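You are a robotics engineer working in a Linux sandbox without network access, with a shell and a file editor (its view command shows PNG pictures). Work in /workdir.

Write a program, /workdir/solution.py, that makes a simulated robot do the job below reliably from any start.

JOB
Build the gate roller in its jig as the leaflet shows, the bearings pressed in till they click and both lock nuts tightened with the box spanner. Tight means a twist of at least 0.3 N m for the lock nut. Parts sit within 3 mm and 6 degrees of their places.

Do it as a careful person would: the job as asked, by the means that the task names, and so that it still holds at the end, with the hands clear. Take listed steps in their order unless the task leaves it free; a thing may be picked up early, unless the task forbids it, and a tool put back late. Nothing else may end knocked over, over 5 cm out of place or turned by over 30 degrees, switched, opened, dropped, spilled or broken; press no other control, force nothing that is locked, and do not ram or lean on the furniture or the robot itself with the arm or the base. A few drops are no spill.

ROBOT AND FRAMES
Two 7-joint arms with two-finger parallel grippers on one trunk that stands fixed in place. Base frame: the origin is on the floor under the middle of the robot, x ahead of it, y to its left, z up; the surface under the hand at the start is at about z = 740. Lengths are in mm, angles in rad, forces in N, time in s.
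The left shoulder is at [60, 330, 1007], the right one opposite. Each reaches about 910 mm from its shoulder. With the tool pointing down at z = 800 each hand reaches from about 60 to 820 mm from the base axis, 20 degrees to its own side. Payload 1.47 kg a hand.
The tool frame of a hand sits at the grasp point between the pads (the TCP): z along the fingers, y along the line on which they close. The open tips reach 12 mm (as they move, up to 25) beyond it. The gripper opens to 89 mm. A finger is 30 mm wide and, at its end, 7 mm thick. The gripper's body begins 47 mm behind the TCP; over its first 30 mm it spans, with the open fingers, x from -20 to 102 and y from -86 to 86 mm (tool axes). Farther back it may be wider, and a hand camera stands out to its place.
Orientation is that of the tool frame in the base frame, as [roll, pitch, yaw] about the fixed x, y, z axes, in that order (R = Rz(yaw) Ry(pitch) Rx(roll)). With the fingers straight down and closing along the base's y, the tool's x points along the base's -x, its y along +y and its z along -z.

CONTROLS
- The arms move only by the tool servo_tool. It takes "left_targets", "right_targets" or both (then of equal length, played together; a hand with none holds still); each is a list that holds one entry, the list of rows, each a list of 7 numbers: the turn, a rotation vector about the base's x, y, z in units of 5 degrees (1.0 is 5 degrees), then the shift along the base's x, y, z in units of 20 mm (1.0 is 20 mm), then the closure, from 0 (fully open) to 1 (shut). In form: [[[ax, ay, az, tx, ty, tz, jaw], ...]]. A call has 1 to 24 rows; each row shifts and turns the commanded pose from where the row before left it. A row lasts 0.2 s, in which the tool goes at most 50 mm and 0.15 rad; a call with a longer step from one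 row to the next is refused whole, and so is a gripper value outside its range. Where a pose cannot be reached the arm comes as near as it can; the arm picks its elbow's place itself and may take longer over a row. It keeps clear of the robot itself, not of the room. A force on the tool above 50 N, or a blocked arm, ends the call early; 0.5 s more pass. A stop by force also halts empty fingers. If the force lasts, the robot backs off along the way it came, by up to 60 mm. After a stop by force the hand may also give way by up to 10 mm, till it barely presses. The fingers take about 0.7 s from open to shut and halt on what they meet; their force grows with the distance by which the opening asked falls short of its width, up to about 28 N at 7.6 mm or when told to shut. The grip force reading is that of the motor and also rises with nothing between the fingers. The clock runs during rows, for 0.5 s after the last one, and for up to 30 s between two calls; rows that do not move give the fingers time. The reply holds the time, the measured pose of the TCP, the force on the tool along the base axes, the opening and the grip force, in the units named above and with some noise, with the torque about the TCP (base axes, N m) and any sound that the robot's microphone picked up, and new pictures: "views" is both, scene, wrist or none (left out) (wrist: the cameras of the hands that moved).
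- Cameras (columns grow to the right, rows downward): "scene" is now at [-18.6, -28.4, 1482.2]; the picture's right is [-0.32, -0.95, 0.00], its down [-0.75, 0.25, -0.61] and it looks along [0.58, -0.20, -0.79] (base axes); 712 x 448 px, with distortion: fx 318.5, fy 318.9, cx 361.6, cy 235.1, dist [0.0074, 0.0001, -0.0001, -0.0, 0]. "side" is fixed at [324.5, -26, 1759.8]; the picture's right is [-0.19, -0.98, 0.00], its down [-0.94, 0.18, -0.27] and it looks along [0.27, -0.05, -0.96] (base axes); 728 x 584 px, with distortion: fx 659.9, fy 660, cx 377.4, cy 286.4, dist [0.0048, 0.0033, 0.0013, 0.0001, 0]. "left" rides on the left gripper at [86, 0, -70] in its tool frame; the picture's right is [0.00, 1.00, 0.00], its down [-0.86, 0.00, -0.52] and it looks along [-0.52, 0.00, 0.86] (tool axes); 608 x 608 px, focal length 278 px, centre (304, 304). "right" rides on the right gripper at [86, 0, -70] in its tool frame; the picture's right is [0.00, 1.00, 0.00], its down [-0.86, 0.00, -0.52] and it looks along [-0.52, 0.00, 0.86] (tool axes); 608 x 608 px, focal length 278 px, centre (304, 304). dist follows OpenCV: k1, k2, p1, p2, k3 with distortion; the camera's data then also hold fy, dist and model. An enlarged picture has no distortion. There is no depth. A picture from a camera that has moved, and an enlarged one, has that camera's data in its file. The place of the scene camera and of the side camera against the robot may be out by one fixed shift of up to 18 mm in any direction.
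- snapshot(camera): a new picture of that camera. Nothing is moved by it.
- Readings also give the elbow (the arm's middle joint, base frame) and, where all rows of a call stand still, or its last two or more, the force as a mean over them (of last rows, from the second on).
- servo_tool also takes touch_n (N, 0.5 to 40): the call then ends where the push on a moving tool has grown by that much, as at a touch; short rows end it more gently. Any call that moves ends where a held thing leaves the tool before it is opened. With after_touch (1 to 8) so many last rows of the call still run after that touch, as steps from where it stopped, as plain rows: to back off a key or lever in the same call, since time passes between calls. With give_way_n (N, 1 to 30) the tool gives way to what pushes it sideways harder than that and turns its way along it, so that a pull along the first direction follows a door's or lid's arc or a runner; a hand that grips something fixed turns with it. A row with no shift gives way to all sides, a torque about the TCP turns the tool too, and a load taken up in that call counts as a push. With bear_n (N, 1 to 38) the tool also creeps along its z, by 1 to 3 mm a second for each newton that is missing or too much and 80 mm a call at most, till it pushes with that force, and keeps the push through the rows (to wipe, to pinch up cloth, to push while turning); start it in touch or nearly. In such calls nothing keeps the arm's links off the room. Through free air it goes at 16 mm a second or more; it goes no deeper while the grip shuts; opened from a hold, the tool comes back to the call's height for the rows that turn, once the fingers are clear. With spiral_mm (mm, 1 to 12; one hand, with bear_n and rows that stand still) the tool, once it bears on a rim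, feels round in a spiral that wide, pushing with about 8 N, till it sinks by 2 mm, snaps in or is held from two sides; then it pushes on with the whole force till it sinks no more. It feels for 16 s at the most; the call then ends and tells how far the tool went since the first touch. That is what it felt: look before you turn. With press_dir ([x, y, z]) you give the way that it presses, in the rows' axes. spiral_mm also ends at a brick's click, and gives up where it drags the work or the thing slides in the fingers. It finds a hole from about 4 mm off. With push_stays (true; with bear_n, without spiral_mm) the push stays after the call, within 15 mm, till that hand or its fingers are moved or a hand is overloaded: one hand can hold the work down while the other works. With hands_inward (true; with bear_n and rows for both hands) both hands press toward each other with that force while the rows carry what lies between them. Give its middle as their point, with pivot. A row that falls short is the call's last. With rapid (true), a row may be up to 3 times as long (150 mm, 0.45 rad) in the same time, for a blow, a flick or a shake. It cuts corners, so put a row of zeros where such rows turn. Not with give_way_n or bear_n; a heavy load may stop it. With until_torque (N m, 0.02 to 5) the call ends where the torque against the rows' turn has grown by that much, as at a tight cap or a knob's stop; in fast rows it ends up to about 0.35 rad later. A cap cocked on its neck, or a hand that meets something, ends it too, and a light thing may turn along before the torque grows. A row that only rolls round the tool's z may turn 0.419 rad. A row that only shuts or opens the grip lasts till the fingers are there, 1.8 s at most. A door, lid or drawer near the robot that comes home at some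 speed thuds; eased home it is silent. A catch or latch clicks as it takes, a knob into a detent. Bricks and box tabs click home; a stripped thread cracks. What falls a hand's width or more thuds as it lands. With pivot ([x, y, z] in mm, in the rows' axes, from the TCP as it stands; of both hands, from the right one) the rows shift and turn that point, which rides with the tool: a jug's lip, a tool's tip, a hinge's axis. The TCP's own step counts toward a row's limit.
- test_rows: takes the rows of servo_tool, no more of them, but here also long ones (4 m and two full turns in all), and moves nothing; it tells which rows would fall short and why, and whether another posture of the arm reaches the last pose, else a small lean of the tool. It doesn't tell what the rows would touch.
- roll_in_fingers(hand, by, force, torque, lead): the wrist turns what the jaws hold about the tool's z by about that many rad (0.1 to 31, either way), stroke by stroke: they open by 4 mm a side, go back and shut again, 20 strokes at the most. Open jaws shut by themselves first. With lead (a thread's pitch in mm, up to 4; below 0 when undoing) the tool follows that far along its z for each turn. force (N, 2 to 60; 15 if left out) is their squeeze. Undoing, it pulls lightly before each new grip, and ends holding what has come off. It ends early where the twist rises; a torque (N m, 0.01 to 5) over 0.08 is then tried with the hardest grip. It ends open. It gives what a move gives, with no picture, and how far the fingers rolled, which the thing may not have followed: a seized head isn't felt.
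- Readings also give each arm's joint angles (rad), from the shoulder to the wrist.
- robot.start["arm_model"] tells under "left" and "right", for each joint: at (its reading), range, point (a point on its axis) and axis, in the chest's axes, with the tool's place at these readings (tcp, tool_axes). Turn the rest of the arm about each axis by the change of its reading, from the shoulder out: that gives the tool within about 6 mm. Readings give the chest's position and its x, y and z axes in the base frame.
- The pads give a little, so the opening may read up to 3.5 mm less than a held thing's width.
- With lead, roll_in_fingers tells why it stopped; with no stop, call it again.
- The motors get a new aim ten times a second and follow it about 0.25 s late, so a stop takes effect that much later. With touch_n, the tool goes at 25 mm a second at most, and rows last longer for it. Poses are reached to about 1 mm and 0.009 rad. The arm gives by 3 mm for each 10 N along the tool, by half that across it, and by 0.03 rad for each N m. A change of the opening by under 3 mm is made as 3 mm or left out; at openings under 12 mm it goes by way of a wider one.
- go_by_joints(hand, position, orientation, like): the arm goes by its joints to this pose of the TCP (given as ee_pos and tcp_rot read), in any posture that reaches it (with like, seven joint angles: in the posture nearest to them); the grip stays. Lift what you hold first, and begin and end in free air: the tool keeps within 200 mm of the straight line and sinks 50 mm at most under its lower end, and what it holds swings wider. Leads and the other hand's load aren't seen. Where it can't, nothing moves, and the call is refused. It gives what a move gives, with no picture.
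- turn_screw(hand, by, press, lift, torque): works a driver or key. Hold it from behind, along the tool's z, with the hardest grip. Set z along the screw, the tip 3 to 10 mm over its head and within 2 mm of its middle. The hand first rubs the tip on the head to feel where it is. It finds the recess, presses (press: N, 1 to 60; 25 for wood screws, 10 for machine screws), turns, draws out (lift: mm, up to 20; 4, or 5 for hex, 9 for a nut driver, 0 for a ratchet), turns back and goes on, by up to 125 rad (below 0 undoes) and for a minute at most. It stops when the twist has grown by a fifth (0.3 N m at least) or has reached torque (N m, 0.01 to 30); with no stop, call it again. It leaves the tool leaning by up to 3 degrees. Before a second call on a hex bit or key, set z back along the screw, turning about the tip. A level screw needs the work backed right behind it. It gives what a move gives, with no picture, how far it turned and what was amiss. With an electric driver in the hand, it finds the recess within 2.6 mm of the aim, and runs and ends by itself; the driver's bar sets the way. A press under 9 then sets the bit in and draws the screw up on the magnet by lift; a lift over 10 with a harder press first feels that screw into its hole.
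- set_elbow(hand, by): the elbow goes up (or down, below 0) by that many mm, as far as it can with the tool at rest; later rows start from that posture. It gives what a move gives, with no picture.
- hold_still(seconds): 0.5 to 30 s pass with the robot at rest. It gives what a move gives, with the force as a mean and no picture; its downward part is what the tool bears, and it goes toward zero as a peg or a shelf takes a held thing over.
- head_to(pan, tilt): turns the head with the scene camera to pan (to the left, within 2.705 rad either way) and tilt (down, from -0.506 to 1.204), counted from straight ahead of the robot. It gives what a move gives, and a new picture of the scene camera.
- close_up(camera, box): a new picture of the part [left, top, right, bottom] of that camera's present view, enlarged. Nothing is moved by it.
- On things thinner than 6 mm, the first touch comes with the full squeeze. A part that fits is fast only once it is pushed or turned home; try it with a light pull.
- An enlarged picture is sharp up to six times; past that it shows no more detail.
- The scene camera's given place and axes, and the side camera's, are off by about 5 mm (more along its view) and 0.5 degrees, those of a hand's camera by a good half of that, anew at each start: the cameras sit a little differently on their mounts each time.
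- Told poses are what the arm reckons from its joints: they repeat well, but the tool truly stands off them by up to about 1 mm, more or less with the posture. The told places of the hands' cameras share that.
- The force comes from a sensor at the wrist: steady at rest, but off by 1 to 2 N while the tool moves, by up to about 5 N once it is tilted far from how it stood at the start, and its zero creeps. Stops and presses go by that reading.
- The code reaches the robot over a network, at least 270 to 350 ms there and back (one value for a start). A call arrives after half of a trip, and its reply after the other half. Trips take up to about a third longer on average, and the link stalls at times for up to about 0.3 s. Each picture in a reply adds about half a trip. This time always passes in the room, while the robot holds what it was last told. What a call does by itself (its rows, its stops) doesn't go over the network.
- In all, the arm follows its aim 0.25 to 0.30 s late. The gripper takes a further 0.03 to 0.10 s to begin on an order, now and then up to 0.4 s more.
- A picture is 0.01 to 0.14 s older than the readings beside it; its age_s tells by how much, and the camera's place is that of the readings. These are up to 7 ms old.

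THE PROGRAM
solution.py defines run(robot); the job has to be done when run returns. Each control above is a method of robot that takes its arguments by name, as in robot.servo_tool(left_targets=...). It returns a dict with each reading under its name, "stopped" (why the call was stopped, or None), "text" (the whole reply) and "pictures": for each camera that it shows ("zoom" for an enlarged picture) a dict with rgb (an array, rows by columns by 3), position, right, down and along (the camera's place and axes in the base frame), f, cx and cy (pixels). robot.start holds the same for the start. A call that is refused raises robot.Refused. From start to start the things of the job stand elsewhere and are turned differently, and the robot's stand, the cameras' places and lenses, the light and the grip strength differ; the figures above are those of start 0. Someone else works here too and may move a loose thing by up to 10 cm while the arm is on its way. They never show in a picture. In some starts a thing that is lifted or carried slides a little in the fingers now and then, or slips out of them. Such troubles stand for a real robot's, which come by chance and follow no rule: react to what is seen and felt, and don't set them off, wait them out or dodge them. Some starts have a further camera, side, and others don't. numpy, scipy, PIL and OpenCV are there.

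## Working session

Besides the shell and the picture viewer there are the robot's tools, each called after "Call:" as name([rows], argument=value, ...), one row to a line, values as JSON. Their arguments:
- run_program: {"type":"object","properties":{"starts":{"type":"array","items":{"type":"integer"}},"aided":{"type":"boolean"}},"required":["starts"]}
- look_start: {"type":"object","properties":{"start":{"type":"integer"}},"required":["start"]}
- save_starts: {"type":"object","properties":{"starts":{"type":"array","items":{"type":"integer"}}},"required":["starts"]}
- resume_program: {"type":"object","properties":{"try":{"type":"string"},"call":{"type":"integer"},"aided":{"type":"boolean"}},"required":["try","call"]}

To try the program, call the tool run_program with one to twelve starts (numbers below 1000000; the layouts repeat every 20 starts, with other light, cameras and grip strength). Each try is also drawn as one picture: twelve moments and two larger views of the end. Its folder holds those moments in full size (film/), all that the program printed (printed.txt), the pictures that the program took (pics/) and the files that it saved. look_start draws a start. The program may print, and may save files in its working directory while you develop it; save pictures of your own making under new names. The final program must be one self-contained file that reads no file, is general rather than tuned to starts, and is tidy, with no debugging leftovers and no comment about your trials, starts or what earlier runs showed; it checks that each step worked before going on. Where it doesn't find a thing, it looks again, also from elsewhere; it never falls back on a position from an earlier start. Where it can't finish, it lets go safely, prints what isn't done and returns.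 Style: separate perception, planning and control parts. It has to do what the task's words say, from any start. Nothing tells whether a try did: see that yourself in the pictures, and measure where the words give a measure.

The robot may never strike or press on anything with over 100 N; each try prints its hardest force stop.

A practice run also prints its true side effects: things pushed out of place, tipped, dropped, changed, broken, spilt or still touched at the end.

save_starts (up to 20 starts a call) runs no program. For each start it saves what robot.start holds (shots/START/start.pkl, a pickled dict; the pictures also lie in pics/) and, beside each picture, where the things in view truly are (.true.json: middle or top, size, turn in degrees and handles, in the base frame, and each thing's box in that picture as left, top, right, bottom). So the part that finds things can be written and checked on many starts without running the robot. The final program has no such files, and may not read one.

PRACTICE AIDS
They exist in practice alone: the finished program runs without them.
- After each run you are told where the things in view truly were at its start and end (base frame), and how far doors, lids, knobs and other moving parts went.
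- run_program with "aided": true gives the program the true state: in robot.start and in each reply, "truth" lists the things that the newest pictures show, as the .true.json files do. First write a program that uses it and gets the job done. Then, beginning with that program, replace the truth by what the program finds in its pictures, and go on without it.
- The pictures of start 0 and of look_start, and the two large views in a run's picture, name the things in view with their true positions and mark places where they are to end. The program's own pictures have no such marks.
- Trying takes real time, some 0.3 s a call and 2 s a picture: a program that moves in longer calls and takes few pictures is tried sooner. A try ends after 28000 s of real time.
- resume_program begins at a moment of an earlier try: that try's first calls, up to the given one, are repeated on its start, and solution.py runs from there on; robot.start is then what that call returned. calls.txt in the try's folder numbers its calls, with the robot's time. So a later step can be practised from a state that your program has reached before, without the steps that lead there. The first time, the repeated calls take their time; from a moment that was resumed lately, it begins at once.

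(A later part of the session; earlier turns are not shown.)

```bash
cd /workdir && cat src/d_plan.py
```

```text
# =============================================================================
# Planning
# =============================================================================

MOST_STRETCH = 640.0
MOST_WRIST_TURN = 2.85
MOST_LEAN = 1.25
HOVER = 25.0
APPROACH = 30.0
AIMING_HEIGHT = 13.0


class Scene:
    """The things on the bench as last seen: fixtures, loose parts, and parts that are built in."""

    def __init__(self):
        self.fixtures, self.loose, self.built = {}, [], []
        self.failed_holds = []

    def things(self):
        return [*self.fixtures.values(), *self.loose, *self.built]

    def clearance(self, points, margins=0.0, without=(), bench=True):
        """Least distance, beyond their margins, from points to the bench and to the things on it."""
        least = np.min(points[..., 2] - BENCH_Z - margins) if bench else np.inf
        low, high = points.reshape(-1, 3).min(axis=0), points.reshape(-1, 3).max(axis=0)
        for thing in self.things():
            if least >= 0 and thing not in without and flat_distance(thing.pose.p, np.clip(thing.pose.p, low, high)) < thing.kind.size + 30:
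                least = min(least, np.min(thing.distance(points) - margins))
        return float(least)


def bearing_from_shoulder(side, point):
    return float(np.arctan2(point[1] - SHOULDERS[side][1], point[0] - SHOULDERS[side][0]))


def nearest_side(point):
    return min(SHOULDERS, key=lambda side: flat_distance(SHOULDERS[side], point))


def wrist_turn(side, pose):
    """The tool's yaw from facing outward; the last joint's dead side lies at half a turn."""
    return wrap(pose.yaw - bearing_from_shoulder(side, pose.p))


def stretch(side, pose):
    """Least distance from shoulder to wrist with the tool at this pose."""
    axis = pose.R[:, 2]
    span = pose.p - 247.0 * axis - SHOULDERS[side]
    along = span @ axis
    return float(np.hypot(along, np.linalg.norm(span - along * axis) - 76.0))


def may_lean(side, pose):
    """The tool may lean some way in any direction, and far if it points away from the shoulder."""
    x, y, z = pose.R[:, 2]
    is_outward = abs(wrap(np.arctan2(y, x) - bearing_from_shoulder(side, pose.p))) < 0.9
    return -z >= np.cos(MOST_LEAN if is_outward else 0.65)


def reaches(side, *poses):
    return all(stretch(side, pose) <= MOST_STRETCH and abs(wrist_turn(side, pose)) <= MOST_WRIST_TURN and may_lean(side, pose)
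               for pose in poses)


def drawn_in(side, pose):
    """A pose brought toward the shoulder as far as the arm's length asks."""
    excess = max(0.0, stretch(side, pose) - MOST_STRETCH)
    return pose.shifted(turn(UP * bearing_from_shoulder(side, pose.p)) @ [-1.1 * excess, 0, 0])


def between(start, goal, pace, spin=0.14, swing=None):
    """Poses along a straight leg, on which the tool swings about the vertical by the angle given, or the short way."""
    swing = wrap(goal.yaw - start.yaw) if swing is None else swing
    lean = turn_between(start.R, turn(-UP * swing) @ goal.R)
    count = int(max(1, np.ceil(np.linalg.norm(goal.p - start.p) / pace), np.ceil((abs(swing) + np.linalg.norm(lean)) / spin)))
    return [Pose(start.p + (goal.p - start.p) * share, turn(UP * swing * share) @ turn(lean * share) @ start.R)
            for share in np.arange(1, count + 1) / count]


@functools.lru_cache(maxsize=None)
def gripper_points(opening, slack):
    """Points on the gripper and its camera, with the fingers broader by some slack, and the room that each needs."""
    points, margins = [], []
    for low, high in [*gripper_boxes(opening), *CAMERA_AND_WRIST]:
        is_finger = high[2] > tip_reach(opening) - 20
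        wider = np.array([slack, slack, 0]) * is_finger
        points.append(box_points(low - wider, high + wider, 4.0 if is_finger else 11.0 if high[2] > -100 else 25.0))
        margins.append(np.full(len(points[-1]), 0.7 if is_finger else 2.0 + 2 * slack))
    return np.vstack(points), np.concatenate(margins)


@functools.lru_cache(maxsize=None)
def part_points(kind):
    """Points on the surface of a kind of part."""
    return np.vstack([solid.surface() for solid in kind.solids])


def gripper_fits(scene, poses, opening, slack, without=()):
    points, margins = gripper_points(round(opening), slack)
    return all(scene.clearance(pose(points), margins, without) >= 0 for pose in poses)


def route(scene, side, start, wrist, goal, opening, load=None):
    """Poses up, across and down again, no higher than the things on the way ask. A load goes low and slowly.

    The wrist, whose turn at the start is given, goes round by the side that its last joint allows.
    """
    swing = bearing_from_shoulder(side, goal.p) + wrist_turn(side, goal) - bearing_from_shoulder(side, start.p) - wrist
    line = [start, *between(start, goal, 30.0 if load is None else 20.0, 0.13, swing)]
    points = gripper_points(round(opening), 0.0)[0]
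    if load is not None:
        points = np.vstack([points, load.pose(part_points(load.kind))])
    room = np.clip(min(scene.clearance(end(points)) for end in (start, goal)) - 0.5, 8.0, 15.0)

    def at(pose, height):
        return drawn_in(side, pose.raised(height - pose.p[2]))

    def least_height(pose):
        height = pose.p[2] if load is None else min(start.p[2], goal.p[2])
        while height < 1060 and scene.clearance(at(pose, height)(points)) < room:
            height += 6.0
        return height

    heights = [start.p[2], *map(least_height, line[1:-1]), goal.p[2]]
    return [at(pose, min(max(heights[:i + 2]), max(heights[max(0, i - 1):]))) for i, pose in enumerate(line)]


def clear_height(scene, thing):
    """How far a thing has to rise to be well clear of all others."""
    points = thing.pose(part_points(thing.kind))
    return next((rise for rise in np.arange(HOVER, 90, 5.0) if scene.clearance(points + UP * rise, without=[thing]) > 8), 90.0)


def look_pose(scene, side, point, height, offset):
    """A pose with the camera over a point, or off it by some way back and to the side."""
    outward = bearing_from_shoulder(side, point)
    for back, higher, lean in itertools.product((-10, 30, 70, 120), (0, 25, 50, 80), np.arange(0, 0.65, 0.15)):
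        axes = tool_axes(outward, lean)
        pose = Pose(point + turn(UP * outward) @ [-back - offset[0], offset[1], height + higher] - axes @ HAND_CAMERA.p, axes)
        if stretch(side, pose) < MOST_STRETCH - 10 and scene.clearance(pose(gripper_points(round(FULL_OPENING), 0.0)[0])) > 14:
            return pose
    return None


def sight_pose(scene, side, over, opening, load, marks):
    """A pose beside the one over a seat from which the camera sees some marks past the load, from as nearly above as it can."""
    hand = np.vstack([gripper_points(round(opening), 0.0)[0], load.pose(part_points(load.kind))])

    def cost(pose):
        eye = (pose * HAND_CAMERA).p
        rays = eye + (marks - eye) * np.linspace(0.2, 1.0, 30)[:, None, None]
        hidden = (Thing(load.kind, pose * load.pose).distance(rays).min(axis=0) < 5) | behind_gripper(pose, eye, opening, marks)
        return 300 * hidden.mean() + flat_distance(eye, marks.mean(axis=0)) + 0.6 * np.linalg.norm(pose.p - over.p)

    poses = [over.shifted(turn(UP * over.yaw) @ [-back, aside, higher])
             for back in (0, 25, 45, 70, 95) for aside in (0, 35, -35, 60, -60) for higher in (0, 22, 45)]
    fitting = (pose for pose in sorted(poses, key=cost) if stretch(side, pose) <= MOST_STRETCH and scene.clearance(pose(hand)) > 9)
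    return next(fitting, over)


class Seat:
    """A place for a kind of part, given in the frame of the thing that takes it, the anchor.

    depth: how far the part slides into it; period: the turn after which the part fits again, 0 for any;
    edges: those of the anchor by which the camera takes aim; short: how far above it the part is let go.
    """

    def __init__(self, kind, anchor, local, depth, period, edges=None, short=0.0):
        self.kind, self.anchor, self.local, self.depth = kind, anchor, local, depth
        self.period, self.edges, self.short = period, edges, short

    @property
    def pose(self):
        return self.local if self.anchor is None else self.anchor.pose * self.local

    def height_of(self, thing):
        """How far a thing stands above the seat if it is in line with it, else None."""
        off = self.pose.inverse() * thing.pose
        is_turned = self.period > 0 and abs(wrap(off.yaw, self.period)) > 0.08
        return off.p[2] if np.hypot(*off.p[:2]) < 4 and off.R[2, 2] > np.cos(0.25) and not is_turned else None


def seats_on(plate):
    """The places on the axle plate, in the leaflet's order."""
    def seat(kind, place, top, studs, short=0.0):
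        tips = PLATE.edges.where(np.linalg.norm(PLATE.edges.points[:, None, :2] - studs, axis=2).min(axis=1) < 6)
        depth = tips.points[:, 2].max() - top + kind.height
        return Seat(kind, plate, Pose([*place, top]), depth, 2 * np.pi * (len(studs) > 1), tips, short)

    def on_each_axle(kind, top, short=0.0):
        return [seat(kind, axle, top, [axle], short) for axle in AXLES]

    return [*on_each_axle(SPACER, 9), *on_each_axle(WHEEL, 18), *on_each_axle(BEARING, 18, short=6.2), *on_each_axle(SPACER, 27),
            seat(BLOCK, PINS.mean(axis=0), 27, PINS), seat(COVER, (0, 0), 32, AXLES), *on_each_axle(NUT, 41.7, short=9.8)]


class Handle:
    """Two opposite sides by which a kind of part can be taken.

    middle: the point midway between them; half: half the breadth and height of the patch that a finger bears on;
    yaws: the ways the hand may face; depths, slides: how far beyond and beside the middle the finger tips may end.
    """

    def __init__(self, width, middle, half, yaws, depths, slides=(0,), play=12.0, cost=0.0):
        self.width, self.middle, self.yaws, self.depths = width, np.array(middle, float), yaws, depths
        self.slides, self.play, self.cost = sorted({*slides, *np.negative(slides)}), play, cost
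        self.patch = np.array([[x * half[0], 0, z * half[1]] for x in np.linspace(-1, 1, 5) for z in np.linspace(-1, 1, 9)])

    def bearing_share(self, lean, depth, slide):
        """How much of the patch lies well inside a finger's pad."""
        across, _, along = (self.patch @ tool_axes(0, lean)).T
        return float(ramp(np.minimum(depth - along, FINGER_HALF_WIDTH - np.abs(across - slide)), 0, 2).mean())


ALL_ROUND, ALONG, ACROSS = np.arange(24) * np.pi / 12, (0.0, np.pi), (np.pi / 2, -np.pi / 2)
HANDLES = {
    SPACER: [Handle(22, (0, 0, -4.5), (0, 3.7), ALL_ROUND, (6, 3.2, 2, 0.8, -0.3), (0, 5, 9, 12))],
    BEARING: [Handle(30, (0, 0, -4.5), (0, 3.7), ALL_ROUND, (6, 3.2, 2, 0.8, -0.3), (0, 5, 9, 12))],
    WHEEL: [Handle(56, (0, 0, -9), (0, 8), ALL_ROUND, (7.7, 6.5, 5, 3, 0), (0, 4, 8))],
    NUT: [Handle(17, (0, 0, -5.7), (4.9, 4), ALL_ROUND[::4], (3, 2, 1, 0), (0, 5, 9, 11, 13), 9.0),
          Handle(19.6, (0, 0, -5.7), (0, 4), ALL_ROUND[2::4], (4.5, 3, 2, 1, 0), (0, 5, 9, 11, 13), 9.0, cost=2.5)],
    BLOCK: [Handle(24, (0, -3, -7), (13, 7), ACROSS, (7, 3, 0.7, -1)),
            Handle(50, (0, 0, -3.5), (12, 3.5), ALONG, (3, 1.5, 0), (0, 3), cost=2.0),
            Handle(80.5, (0, -15.3, -13.6), (4, 4), ALONG, (7, 5, 3), (0, 5, 9), 8.0, cost=4.0)],
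    PLATE: [Handle(8, (0, -3, 11), (13, 9), ACROSS, (8, 5, 2, -1, -4), play=16.0),
            Handle(34, (0, -3, 11), (0, 9), ALONG, (8, 5, 2, -1), (0, 5), cost=3.0),
            Handle(58, (0, 0, -2.5), (13, 2.5), ALONG, (6.5, 5, 3.5, 1.7), (0, 4), cost=4.0)],
    COVER: [Handle(58, (0, 0, -2.5), (13, 2.5), ALONG, (6.5, 5, 3.5, 1.7, 0), (0, 4, 8))],
    SPANNER: [Handle(18, (0, 0, 0), (13, 0), ALONG, (17, 7), play=20.0),
              Handle(12, (0, 0, -42), (0, 12), ACROSS, (5, 2.5, 0, -2), (0, 5, 9), 16.0, cost=2.0)],
}
LEANS = (0.05, -0.05, *np.arange(-31, 32) / 10)
# How far a part may be tilted when it is let go on the bench, and still come to rest upright.
RIGHTS_ITSELF = {SPACER: 0.6, BEARING: 0.6, WHEEL: 0.6, COVER: 0.6, NUT: 0.35, PLATE: 0.35, BLOCK: 0.2, SPANNER: 0.0}


class Grip:
    """An arm's hold on a part: the tool's pose in the part's frame, and where the part is to go."""

    def __init__(self, side, handle, tool, lean, cost):
        self.side, self.handle, self.tool, self.lean, self.cost = side, handle, tool, lean, cost
        self.opening, self.goal = handle.width + handle.play, None

    @property
    def is_square(self):
        """Whether the wrist turns the part about its own axis, by its best handle."""
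        return self.lean == 0 and self.handle.cost == 0 and flat_distance(self.tool.p, self.handle.middle) < 0.1


def awkwardness(side, pose):
    """Low for a hand that faces outward, leans little, and least of all inward or sideways."""
    outward, sideways, _ = turn(-UP * bearing_from_shoulder(side, pose.p)) @ pose.R[:, 2]
    return 0.15 * wrist_turn(side, pose) ** 2 + 2.5 * pose.tilt + 6 * sideways ** 2 + 6 * min(outward, 0) ** 2


def backed_off(pose, distance):
    """A tool pose moved upward in the plane of the fingers' pads."""
    way = UP - pose.R[:, 1] * pose.R[2, 1]
    return pose.shifted(distance * way / np.linalg.norm(way))


def grips_in_reach(scene, thing, sides, later_cost):
    """All holds on a thing that an arm reaches, the best first; later_cost tells what a lean will cost at the far end."""
    grips = []
    for handle, lean in itertools.product(HANDLES[thing.kind], LEANS):
        if later_cost(lean) == np.inf:
            continue
        tips = [(depth, slide, handle.bearing_share(lean, depth, slide)) for depth in handle.depths for slide in handle.slides]
        for side, yaw in itertools.product(sides, handle.yaws):
            middle = Pose(handle.middle, tool_axes(yaw, lean)) * Pose(-UP * tip_reach(handle.width))
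            taking = thing.pose * middle
            if not may_lean(side, taking) or stretch(side, taking) > MOST_STRETCH + 15:
                continue
            cost = (handle.cost + awkwardness(side, taking) + later_cost(lean) + 0.7 * (side != sides[0])
                    + 2.0 * sum(taking.is_near(failed, 20, 0.3) for failed in scene.failed_holds))
            grips += [Grip(side, handle, middle * Pose((slide, 0, depth)), lean, cost + 0.01 * (slide ** 2 - depth) + 4 * (1 - share))
                      for depth, slide, share in tips if share > 0.25]
    return sorted(grips, key=lambda grip: grip.cost)


def can_take(scene, thing, grip, slack):
    taking = thing.pose * grip.tool
    way_in = [backed_off(taking, distance) for distance in (0, 8, 18, APPROACH)]
    return (gripper_fits(scene, [taking], grip.handle.width, slack, [thing])
            and reaches(grip.side, taking, way_in[-1], taking.raised(HOVER))
            and gripper_fits(scene, way_in, grip.opening, slack))


def same_poses(pose, period):
    """The poses that a part with this period of symmetry may take in a place."""
    return [turned(pose, yaw) for yaw in np.arange(0, 2 * np.pi - 0.01, period or np.pi / 12)]


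def grip_for_seat(scene, thing, seat, sides, square=False):
    """The best hold with which an arm can both take a thing and bring it down into a seat, or None."""
    goals, lead_in = same_poses(seat.pose.raised(seat.short), seat.period), seat.depth - seat.short + AIMING_HEIGHT
    grips = grips_in_reach(scene, thing, sides, lambda lean: 2.5 * abs(lean) if abs(lean) < 0.75 else np.inf)
    for slack in (3.0, 1.0):
        best, least = None, np.inf
        for grip in grips:
            if grip.cost >= least - 0.3:
                break
            if (square and not grip.is_square) or not can_take(scene, thing, grip, slack):
                continue
            for goal in sorted(goals, key=lambda pose: awkwardness(grip.side, pose * grip.tool))[:8]:
                leaving = goal * grip.tool
                cost = grip.cost + awkwardness(grip.side, leaving) - 2.5 * leaving.tilt
                if (cost < least and reaches(grip.side, leaving, leaving.raised(lead_in))
                        and gripper_fits(scene, [leaving, leaving.raised(10)], grip.handle.width + 6, 1.0, [thing])):
                    best, least, grip.goal = grip, cost, goal
        if best is not None:
            return best
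    return None


@functools.lru_cache(maxsize=None)
def setting_down(kind, lean):
    """For a part held with this lean to its axis: the cost and the tool's lean of the best way to set it on the bench.

    Upright is best; failing that it goes on its side, from where another hold can right it.
    """
    ways = [(np.inf, 0.0)]
    for attitude, allowance in ((0, RIGHTS_ITSELF[kind]), (np.pi / 2, 0.05), (-np.pi / 2, 0.05), (np.pi, 0.05)):
        wanted = wrap(lean - attitude)
        possible = float(np.clip(wanted, -0.4, np.clip(wanted - allowance, 0.9, MOST_LEAN - 0.01)))
        if abs(wanted - possible) <= allowance + 1e-6:
            ways.append((12 * abs(attitude) + 2.5 * abs(possible) + 7 * abs(wanted - possible), possible))
    return min(ways)


def grip_for_bench(scene, thing, sides):
    """The best hold with which an arm can take a thing and set it down gently and as nearly upright as may be, or None."""
    grips = grips_in_reach(scene, thing, sides, lambda lean: setting_down(thing.kind, lean)[0])[:3000]
    for grip in grips:
        up = tool_axes(0, setting_down(thing.kind, grip.lean)[1])[2]
        finger_corner = up[2] * tip_reach(grip.handle.width) - abs(up[0]) * FINGER_HALF_WIDTH
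        grip.cost += 0.3 * max(0.0, np.min(grip.tool.inverse()(part_points(thing.kind)) @ up) - finger_corner)
    tight = None
    for grip in sorted(grips, key=lambda grip: grip.cost):
        if tight is not None and grip.cost > tight.cost + 2.0:
            break
        if can_take(scene, thing, grip, 0.5):
            tight = tight or grip
            if can_take(scene, thing, grip, 2.5):
                return grip
    return tight


def bench_pose(scene, side, load, opening):
    """A tool pose that sets a load down on a bare part of the bench, within easy reach of both arms; or None."""
    up = load.pose.R[:, 2]
    lean = float(np.arctan2(up[0], -up[2]))
    cost, tool_lean = setting_down(load.kind, lean)
    attitude = turn([0, lean - tool_lean if cost < np.inf else 0, 0])
    levelled = tool_axes(0, lean if cost < np.inf else 0)
    axes = attitude @ turn([np.arcsin(levelled[1] @ up), 0, 0]) @ levelled
    part = load.pose(part_points(load.kind))
    hand = np.vstack([gripper_points(round(opening), 0.0)[0], part])

    def worth(spot):
        room = min(np.min(thing.distance(spot + UP * 5)) for thing in scene.things()) - np.ptp(part, axis=0).max() / 2
        far = max(flat_distance(spot, shoulder) for shoulder in SHOULDERS.values())
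        return 5 * min(room, 60) - abs(flat_distance(spot, SHOULDERS[side]) - 510) - 2 * max(far, 600)

    spots = [np.array([x, y, BENCH_Z]) for x in range(400, 701, 25) for y in range(-300, 301, 25)]
    for spot, swing in itertools.product(sorted(spots, key=worth, reverse=True), (0, 0.5, -0.5)):
        pose = Pose(R=turn(UP * (bearing_from_shoulder(side, spot) + swing)) @ axes)
        pose = pose.shifted(spot - [*pose(part).mean(axis=0)[:2], pose(hand)[:, 2].min()])
        if reaches(side, pose, pose.raised(HOVER)) and scene.clearance(pose(hand), bench=False) > 12:
            return pose
    return None
```

```bash
cd /workdir && cat src/e_control.py
```

```text
# =============================================================================
# Control
# =============================================================================

PARKED = {side: Pose([430, sign * 420, 1000], tool_axes(0)) for side, sign in SIGNS.items()}
ELBOW_UP = [0, -0.3, 0, 2.2, 0, 1.2, 0]


class Trouble(Exception):
    """A step did not work."""


class Arm:
    """One arm with its gripper and camera; load is the thing that it holds by its grip, posed in the tool frame."""

    def __init__(self, robot, side, sounds):
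        self.robot, self.side, self.sounds = robot, side, sounds
        self.reading = robot.start
        self.jaw = 0.0
        self.optics = Optics()
        self.grip = self.load = None

    # ----- readings

    def _read(self, name):
        return np.array(self.reading[f"{self.side}_{name}"], float)

    @property
    def pose(self):
        return Pose(self._read("ee_pos"), Rotation.from_euler("xyz", self._read("tcp_rot")).as_matrix())

    @property
    def wrist(self):
        """The wrist's turn, counted on past half a turn where the last joint has gone that far."""
        joint = SIGNS[self.side] * self._read("joint angles")[6]
        return joint + wrap(wrist_turn(self.side, self.pose) - joint)

    @property
    def opening(self):
        return float(self._read("width"))

    @property
    def force(self):
        return self._read("wrist_force")

    @property
    def torque(self):
        return self._read("wrist_torque")

    @property
    def held(self):
        return Thing(self.load.kind, self.pose * self.load.pose)

    @property
    def is_parked(self):
        return self.pose.is_near(PARKED[self.side], 30, 0.3)

    def is_shut_on(self, width):
        return -4.0 < self.opening - width < 2.0

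    # ----- pictures

    def view(self):
        return View(self.robot.snapshot(camera=self.side)["pictures"][self.side], self.optics, self.opening)

    def close_up(self, points, margin):
        """An enlarged picture of some points and of a margin, in mm, round them."""
        camera = self.pose * HAND_CAMERA * self.optics.mount
        local = camera.inverse()(np.atleast_2d(points))
        local = (local[:, None] + margin * np.vstack([np.eye(3), -np.eye(3)])).reshape(-1, 3)
        pixels = local[:, :2] / np.maximum(local[:, 2:], 1.0) * HAND_FOCAL + HAND_SIZE / 2
        low, high = pixels.min(axis=0), pixels.max(axis=0)
        half = int(np.clip(max(high - low) / 2, 46, HAND_SIZE / 2 - 1))
        u, v = np.clip((low + high) / 2, half, HAND_SIZE - half).astype(int).tolist()
        reply = self.robot.close_up(camera=self.side, box=[u - half, v - half, u + half, v + half])
        return View(reply["pictures"]["zoom"], self.optics, self.opening)

    # ----- moves

    def call(self, control, **arguments):
        self.reading = getattr(self.robot, control)(**arguments)
        if self.reading.get("heard"):
            self.sounds.append(str(self.reading["heard"]))
        return self.reading["stopped"]

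    def unfold(self):
        """Goes by the joints to the parking place, into the posture from which all other moves start."""
        self.call("go_by_joints", hand=self.side, position=PARKED[self.side].p.tolist(), orientation=[np.pi, 0, 0], like=ELBOW_UP)

    def send(self, steps, **options):
        """Plays (turn, shift) steps; gives why they were stopped, or None."""
        rows = [[*map(float, np.degrees(spin) / 5), *map(float, np.asarray(shift) / 20), self.jaw] for spin, shift in steps]
        for first in range(0, len(rows), 24):
            stopped = self.call("servo_tool", **{f"{self.side}_targets": [rows[first:first + 24]]}, **options)
            if stopped:
                return stopped
        return None

    def rest(self, rows=1, **options):
        return self.send([(np.zeros(3), np.zeros(3))] * rows, **options)

    def steps(self, legs):
        """Steps from where the tool is along straight legs, each a pose and the longest step toward it."""
        poses = [self.pose]
        for goal, pace in legs:
            poses += between(poses[-1], goal, pace)
        return [(turn_between(here.R, there.R), there.p - here.p) for here, there in zip(poses, poses[1:])]

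    def move(self, *poses, pace=40.0):
        """Goes through poses in free air and checks that the last is reached."""
        unloaded = self.force
        for _ in range(3):
            stopped = self.send(self.steps((pose, pace) for pose in poses))
            if stopped:
                raise Trouble(f"the {self.side} arm was stopped: {stopped}")
            poses = poses[-1:]
            if self.pose.is_near(poses[0], 3.0, 0.03):
                return
            if np.linalg.norm(self.force - unloaded) > 8:
                raise Trouble(f"the {self.side} hand has met something")
        raise Trouble(f"the {self.side} arm does not reach {np.round(poses[0].p)}")

    def feel(self, *legs, touch):
        """Goes along legs till the tool touches something; tells whether it did."""
        return self.send(self.steps(legs), touch_n=touch) is not None

    def nudge(self, shift=(0, 0, 0), spin=0.0, rows=1, **options):
        """Shifts the arm's aim and turns it about the vertical, whether or not the tool can follow."""
        return self.send([(UP * spin / rows, np.divide(shift, rows))] * rows + [(np.zeros(3), np.zeros(3))], **options)

    def settle(self, pose, within=0.35):
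        """Works off the last error. Tiny steps do not move the arm, so each goes by way of a hop."""
        for _ in range(4):
            if self.pose.is_near(pose, 1.5, 0.007) and flat_distance(self.pose.p, pose.p) <= within:
                return
            self.move(pose.raised(3), pose, pose, pace=6.0)

    def open_to(self, opening):
        self.jaw = float(np.clip(1 - opening / FULL_OPENING, 0, 1))
        return self.rest()
```

```bash
cd /workdir && cat src/f_cell.py src/g_hands.py
```

```text
# The left hand's survey of the bench as x, y, z, yaw and lean; the right hand's is its mirror image.
SURVEY = ((470, 420, 950, 0, 0), (690, 400, 950, 0, 0.45), (690, 110, 950, 0, 0.45), (600, 230, 930, 0, 0),
          (500, 120, 930, -2.3, 0), (500, 120, 930, -0.2, 0), (500, 120, 930, 1.8, 0))
# Where the camera stands for a closer look: how far back toward the shoulder, and how far to the side.
ONE_SIDE, TWO_SIDES = ((0, 0),), ((0, -50), (0, 50))
THREE_SIDES, FOUR_SIDES = ((0, -65), (75, 0), (0, 65)), ((0, -90), (90, 0), (0, 90), (-80, 0))


class Cell:
    """Both arms and the scene; one arm works at a time."""

    def __init__(self, robot):
        self.sounds = []
        self.arms = {side: Arm(robot, side, self.sounds) for side in SIGNS}
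        self.scene = Scene()

    def unfold(self):
        for side in ("right", "left"):
            self.arms[side].unfold()

    def has_heard_click(self):
        return any("snap" in sound or "click" in sound for sound in self.sounds)

    def holder(self):
        return next((arm for arm in self.arms.values() if arm.load is not None), None)

    def travel(self, arm, goal):
        way = route(self.scene, arm.side, arm.pose, arm.wrist, goal, arm.opening, arm.load)
        arm.move(*way, *between(way[-1], goal, 12.0))

    def use(self, side):
        """An arm, with the other one parked out of its way."""
        for arm in self.arms.values():
            if arm.side != side and not arm.is_parked:
                self.travel(arm, PARKED[arm.side])
        return self.arms.get(side)


class Lookout:
    """Carries the cameras to where they can see, and keeps the scene up to date."""

    def __init__(self, cell):
        self.cell, self.scene = cell, cell.scene

    @property
    def leaflet(self):
        return self.scene.fixtures.get(LEAFLET)

    def sweep(self, side):
        arm, views = self.cell.use(side), []
        for x, y, z, yaw, lean in SURVEY:
            self.cell.travel(arm, Pose([x, y * SIGNS[side], z], tool_axes(yaw * SIGNS[side], lean)))
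            views.append(arm.view())
        return views

    def first_survey(self):
        views = []
        for side, arm in self.cell.arms.items():
            own = self.sweep(side)
            arm.optics.wood = wood_colour(own)
            arm.optics.mount, mismatch = calibrate_mount(own)
            say(side, HAND_CAMERA.R @ arm.optics.mount.p, mismatch)
            views += own
        self.scene.fixtures = find_fixtures(views)
        self.scene.loose = find_parts(views, self.scene.things(), self.leaflet)
        for t in self.scene.things(): say(t)

    def look_at(self, point, height, radius, offsets):
        """Close-ups of a point, each from some way back and to the side."""
        arm, views = self.cell.use(nearest_side(point)), []
        for offset in offsets:
            pose = look_pose(self.scene, arm.side, point, height, offset)
            if pose is not None:
                self.cell.travel(arm, pose)
                views.append(arm.close_up(point, radius))
        return views

    def measure_board(self, kind, guess):
        self.scene.fixtures[kind] = fit_board(kind, self.look_at(guess.p, 215, kind.radius, TWO_SIDES), guess)
        say(self.scene.fixtures[kind])
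        return self.scene.fixtures[kind]

    def look_from_above(self, guess):
        kinds, near = (PLATE, COVER) if guess.kind in (PLATE, COVER) else (guess.kind,), guess.pose.p
        views = self.look_at(near, 200 if PLATE in kinds else 165, min(guess.kind.radius, 75) + 16,
                             TWO_SIDES if guess.kind in (PLATE, COVER, NUT, SPANNER) else ONE_SIDE)
        return max(filter(None, (measure(kind, views, near, self.leaflet) for kind in kinds)), key=lambda t: t.score, default=None)

    def look_all_round(self, kind, near):
        views = self.look_at(near, 160 + kind.extent, search_range(kind) + kind.extent + 4, THREE_SIDES)
        return search_pose(kind, views, near) if len(views) > 1 else None

    def admit(self, thing):
        """Enters a freshly measured thing into the scene, unless it is a part that is built in already."""
        if thing is None or any(other.kind is thing.kind and other.pose.is_near(thing.pose, 7, np.pi) for other in self.scene.built):
            return None
        self.scene.loose = [thing, *(other for other in self.scene.loose
                                     if other.kind is not thing.kind or flat_distance(other.pose.p, thing.pose.p) > 10)]
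        return thing

    def inspect(self, guess):
        """Takes a close look at a loose thing. What it shows takes the guess's place in the scene."""
        if guess not in self.scene.loose:
            return None
        is_plate = guess.kind in (PLATE, COVER)
        thing = self.look_from_above(guess) if guess.is_upright or is_plate else guess
        if thing is not None and not is_plate and (thing.score < GOOD_SCORE or not thing.is_upright):
            thing = self.look_all_round(thing.kind, thing.pose(thing.kind.middle))
        say('inspect', guess, thing)
        self.scene.loose.remove(guess)
        return self.admit(thing)

    def search(self, kind, views, middle, half, last_seen):
        """Goes through what wide views show that may be a part of a kind: upright things, then spots of its colours."""
        known = self.scene.things()
        new = find_parts(views, known, self.leaflet, middle, half)
        say('new', new)
        self.scene.loose += new
        for thing in map(self.inspect, [guess for guess in new if guess.kind.marks is kind.marks]):
            if thing is not None and thing.kind is kind:
                return thing
        likely = [guess for guess in new if guess.score > 0.75 and guess in self.scene.loose]
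        spots = [spot for spot in find_spots(kind, views, self.scene.fixtures, middle, half) if not accounts_for(known, kind, spot)]
        spots.sort(key=lambda spot: (accounts_for(likely, kind, spot), flat_distance(spot, last_seen)))
        say('spots', spots)
        for spot in spots[:len(views)]:
            thing = self.admit(self.look_all_round(kind, spot))
            if thing is not None:
                self.scene.loose = [other for other in self.scene.loose if other not in new or thing.distance(other.pose.p) > 15]
                return thing
        return None

    def search_round(self, kind, last_seen):
        views = self.look_at(np.array([*last_seen[:2], BENCH_Z]), 260, 200, FOUR_SIDES)
        return self.search(kind, views, last_seen[:2], (190, 190), last_seen)

    def search_everywhere(self, kind, last_seen):
        views = [view for side in SIGNS for view in self.sweep(side)]
        self.scene.loose = []
        return self.search(kind, views, BENCH_MIDDLE, BENCH_HALF, last_seen)

    def locate(self, kind):
        """A loose part of a kind, freshly measured: where it was, else round about there, else anywhere."""
        last_seen = self.scene.fixtures[JIG].pose.p
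        for guess in sorted((thing for thing in self.scene.loose if thing.kind.marks is kind.marks), key=lambda t: t.kind is not kind):
            last_seen = guess.pose.p
            thing = self.inspect(guess) or self.search_round(kind, last_seen)
            if thing is None:
                break
            if thing.kind is kind:
                return thing
        thing = self.search_everywhere(kind, last_seen)
        if thing is None:
            raise Trouble(f"no {kind.name} is to be found")
        return thing


class Handler:
    """Takes things, carries them and slides them into seats."""

    def __init__(self, cell):
        self.cell, self.scene = cell, cell.scene

    def grasp(self, thing, grip):
        """Shuts a hand on a thing. The hold counts as failed until the thing is in the fingers."""
        arm, name = self.cell.use(grip.side), thing.kind.name
        self.scene.failed_holds.append(thing.pose * grip.tool)
        arm.open_to(grip.opening)
        self.cell.travel(arm, backed_off(thing.pose * grip.tool, APPROACH))
        seen = realign(thing, arm.close_up(thing.pose(part_points(thing.kind)), 8))
        say('hover', seen.score, seen.pose.p - thing.pose.p)
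        if seen.score < 0.3:
            raise Trouble(f"the {name} is no longer where it was")
        thing.pose = seen.pose
        taking = thing.pose * grip.tool
        arm.settle(backed_off(taking, APPROACH), within=0.6)
        arm.feel((backed_off(taking, 12), 3.0), (taking, 1.5), (taking, 1.5), touch=5)
        say('down', arm.pose.p - taking.p)
        if not arm.pose.is_near(taking, 2.5, 0.03):
            raise Trouble(f"something is in the way at the {name}")
        arm.open_to(0)
        say('shut', arm.opening, arm.force)
        if not arm.is_shut_on(grip.handle.width):
            arm.open_to(grip.opening)
            raise Trouble(f"the fingers missed the {name}")
        arm.grip, arm.load = grip, Thing(thing.kind, arm.pose.inverse() * thing.pose)
        self.scene.loose.remove(thing)
        self.scene.failed_holds.pop()
        return arm

    def pick(self, thing, grip):
        arm = self.grasp(thing, grip)
        was_stopped = arm.feel((arm.pose.raised(clear_height(self.scene, thing)), 4.0), touch=11)
        if not arm.is_shut_on(grip.handle.width):
            raise Trouble(f"the {thing.kind.name} has slipped")
        if was_stopped:
            self.scene.failed_holds.append(thing.pose * grip.tool)
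            arm.feel((thing.pose * grip.tool, 2.0), touch=14)
            self.let_go(arm, 0.0)
            raise Trouble(f"the {thing.kind.name} did not come along")
        return arm

    def see_load(self, arm):
        """Measures how the load sits in the fingers."""
        held = arm.held
        if not arm.is_shut_on(arm.grip.handle.width):
            raise Trouble(f"the {held.kind.name} has slipped")
        marks, margin = ([[45, 0, 0], [-45, 0, 0], [0, 0, -SPANNER.height]], 14) if held.kind is SPANNER else ([0, 0, 0], min(held.kind.radius, 75) + 10)
        view = arm.close_up(held.pose(marks), margin)
        seen = follow(held, [view], (1.0, 1.0, 0.6, 0.02, 0.02, 0.015), (3.0, 3.0, 3.0, 0.1, 0.1, 0.03))
        new = view.tool.inverse() * seen.pose
        say('in hand', seen.score, new.p, new.p - arm.load.pose.p, turn_between(arm.load.pose.R, new.R), arm.opening)
        if seen.score < LEAST_SCORE:
            raise Trouble(f"the {held.kind.name} does not sit in the fingers as it should")
        arm.load.pose = new

    def take_aim(self, arm, seat, goal):
        """Measures the seat's anchor with the very camera, held the same way, that measures the load."""
        over = (goal * arm.load.pose.inverse()).raised(seat.depth - seat.short + AIMING_HEIGHT)
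        marks = seat.anchor.pose(seat.edges.points[::4])
        self.cell.travel(arm, sight_pose(self.scene, arm.side, over, arm.opening, arm.load, marks))
        is_long = np.ptp(marks, axis=0).max() > 30
        fit = fit_edges([arm.close_up(marks, 9)], seat.edges, seat.anchor.pose, (1.3, 1.3, 0, 0, 0, 0.008 * is_long))
        say('aim', fit.score(), fit.pose.p - seat.anchor.pose.p)
        if fit.score() < 0.3:
            raise Trouble(f"the place for the {seat.kind.name} does not show")
        goal, seat.anchor.pose = fit.pose * seat.anchor.pose.inverse() * goal, fit.pose
        return goal

    def slide_in(self, arm, seat, goal, beyond=2.0):
        """Brings the load down to its goal in a seat; gives how far short of it the load has stopped."""
        if seat.edges is not None:
            goal = self.take_aim(arm, seat, goal)
        depth = seat.depth - seat.short
        self.cell.travel(arm, (goal * arm.load.pose.inverse()).raised(depth + AIMING_HEIGHT))
        self.see_load(arm)
        home = goal * arm.load.pose.inverse()
        arm.move(home.raised(depth + 4), home.raised(depth + 4), pace=6.0)
        arm.settle(home.raised(depth + 4))
        return self.lower(arm, home, depth, beyond)

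    def lower(self, arm, home, depth, beyond):
        """Feels the tool down to a pose, searching round if the load stops on the mouth, which lies at this depth above it."""
        def gap():
            return arm.pose.p[2] - home.p[2]

        for touch in (6, 9, 9, 12):
            arm.feel(*((home.raised(height), pace) for height, pace in ((depth - 4, 1.0), (3, 3.0), (-beyond, 1.0))
                       if -beyond <= height < gap()), touch=touch)
            say('slide', arm.pose.p - home.p, depth, arm.force)
            if gap() < 1.6 or not arm.is_shut_on(arm.grip.handle.width):
                break
            if touch > 6 and gap() > depth - 3:
                arm.rest(3, bear_n=8, spiral_mm=3, press_dir=[0, 0, -1])
                say('spiral', arm.pose.p - home.p, arm.force)
                home = Pose([*arm.pose.p[:2], home.p[2]], home.R)
        return gap()

    def let_go(self, arm, rise, play=6.0):
        """Opens the fingers and draws them up; the load becomes a loose thing again."""
        thing = arm.held
        arm.open_to(arm.grip.handle.width + play)
        arm.grip = arm.load = None
        self.scene.loose.insert(0, thing)
        arm.move(drawn_in(arm.side, arm.pose.raised(rise)), pace=10.0)

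    def put(self, arm, seat, goal):
        gap = self.slide_in(arm, seat, goal)
        if gap > max(2.5, seat.depth - seat.short - 3):
            raise Trouble(f"the {seat.kind.name} does not go into its place")
        self.let_go(arm, max(seat.depth - seat.short, 10) + AIMING_HEIGHT - gap)

    def push_down(self, thing, grip):
        """Takes hold of a part that hangs on its way into a seat, and leads it on."""
        arm, height = self.grasp(thing, grip), thing.pose.p[2] - grip.goal.p[2]
        gap = self.lower(arm, arm.pose.raised(-height), np.inf, 2.0)
        self.let_go(arm, height - gap + HOVER)

    def set_aside(self, arm):
        """Sets the load down on a bare part of the bench, as nearly upright as the hold allows."""
        home = bench_pose(self.scene, arm.side, arm.load, arm.opening)
        say('aside', home, arm.load)
        if home is None:
            raise Trouble(f"there is no room to set the {arm.load.kind.name} down")
        self.cell.travel(arm, home.raised(20))
        arm.feel((home.raised(5), 3.0), (home.raised(-3), 1.0), touch=5)
        say('set', arm.pose.p - home.p)
        self.let_go(arm, 1.0, arm.grip.handle.play)
        arm.move(arm.pose * Pose(-UP * 45), pace=8.0)

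    def recover(self):
        """After a step has failed: both hands end free and empty."""
        for arm in self.cell.arms.values():
            if arm.load is not None and arm.opening < 3.0:
                lost, arm.grip, arm.load = arm.held, None, None
                self.scene.loose.insert(0, Thing(lost.kind, Pose([*lost.pose.p[:2], BENCH_Z + lost.kind.height], lost.pose.R)))
            if not arm.is_parked:
                arm.feel((drawn_in(arm.side, backed_off(arm.pose, APPROACH)), 5.0), touch=14)
            if arm.load is not None:
                self.set_aside(arm)
```

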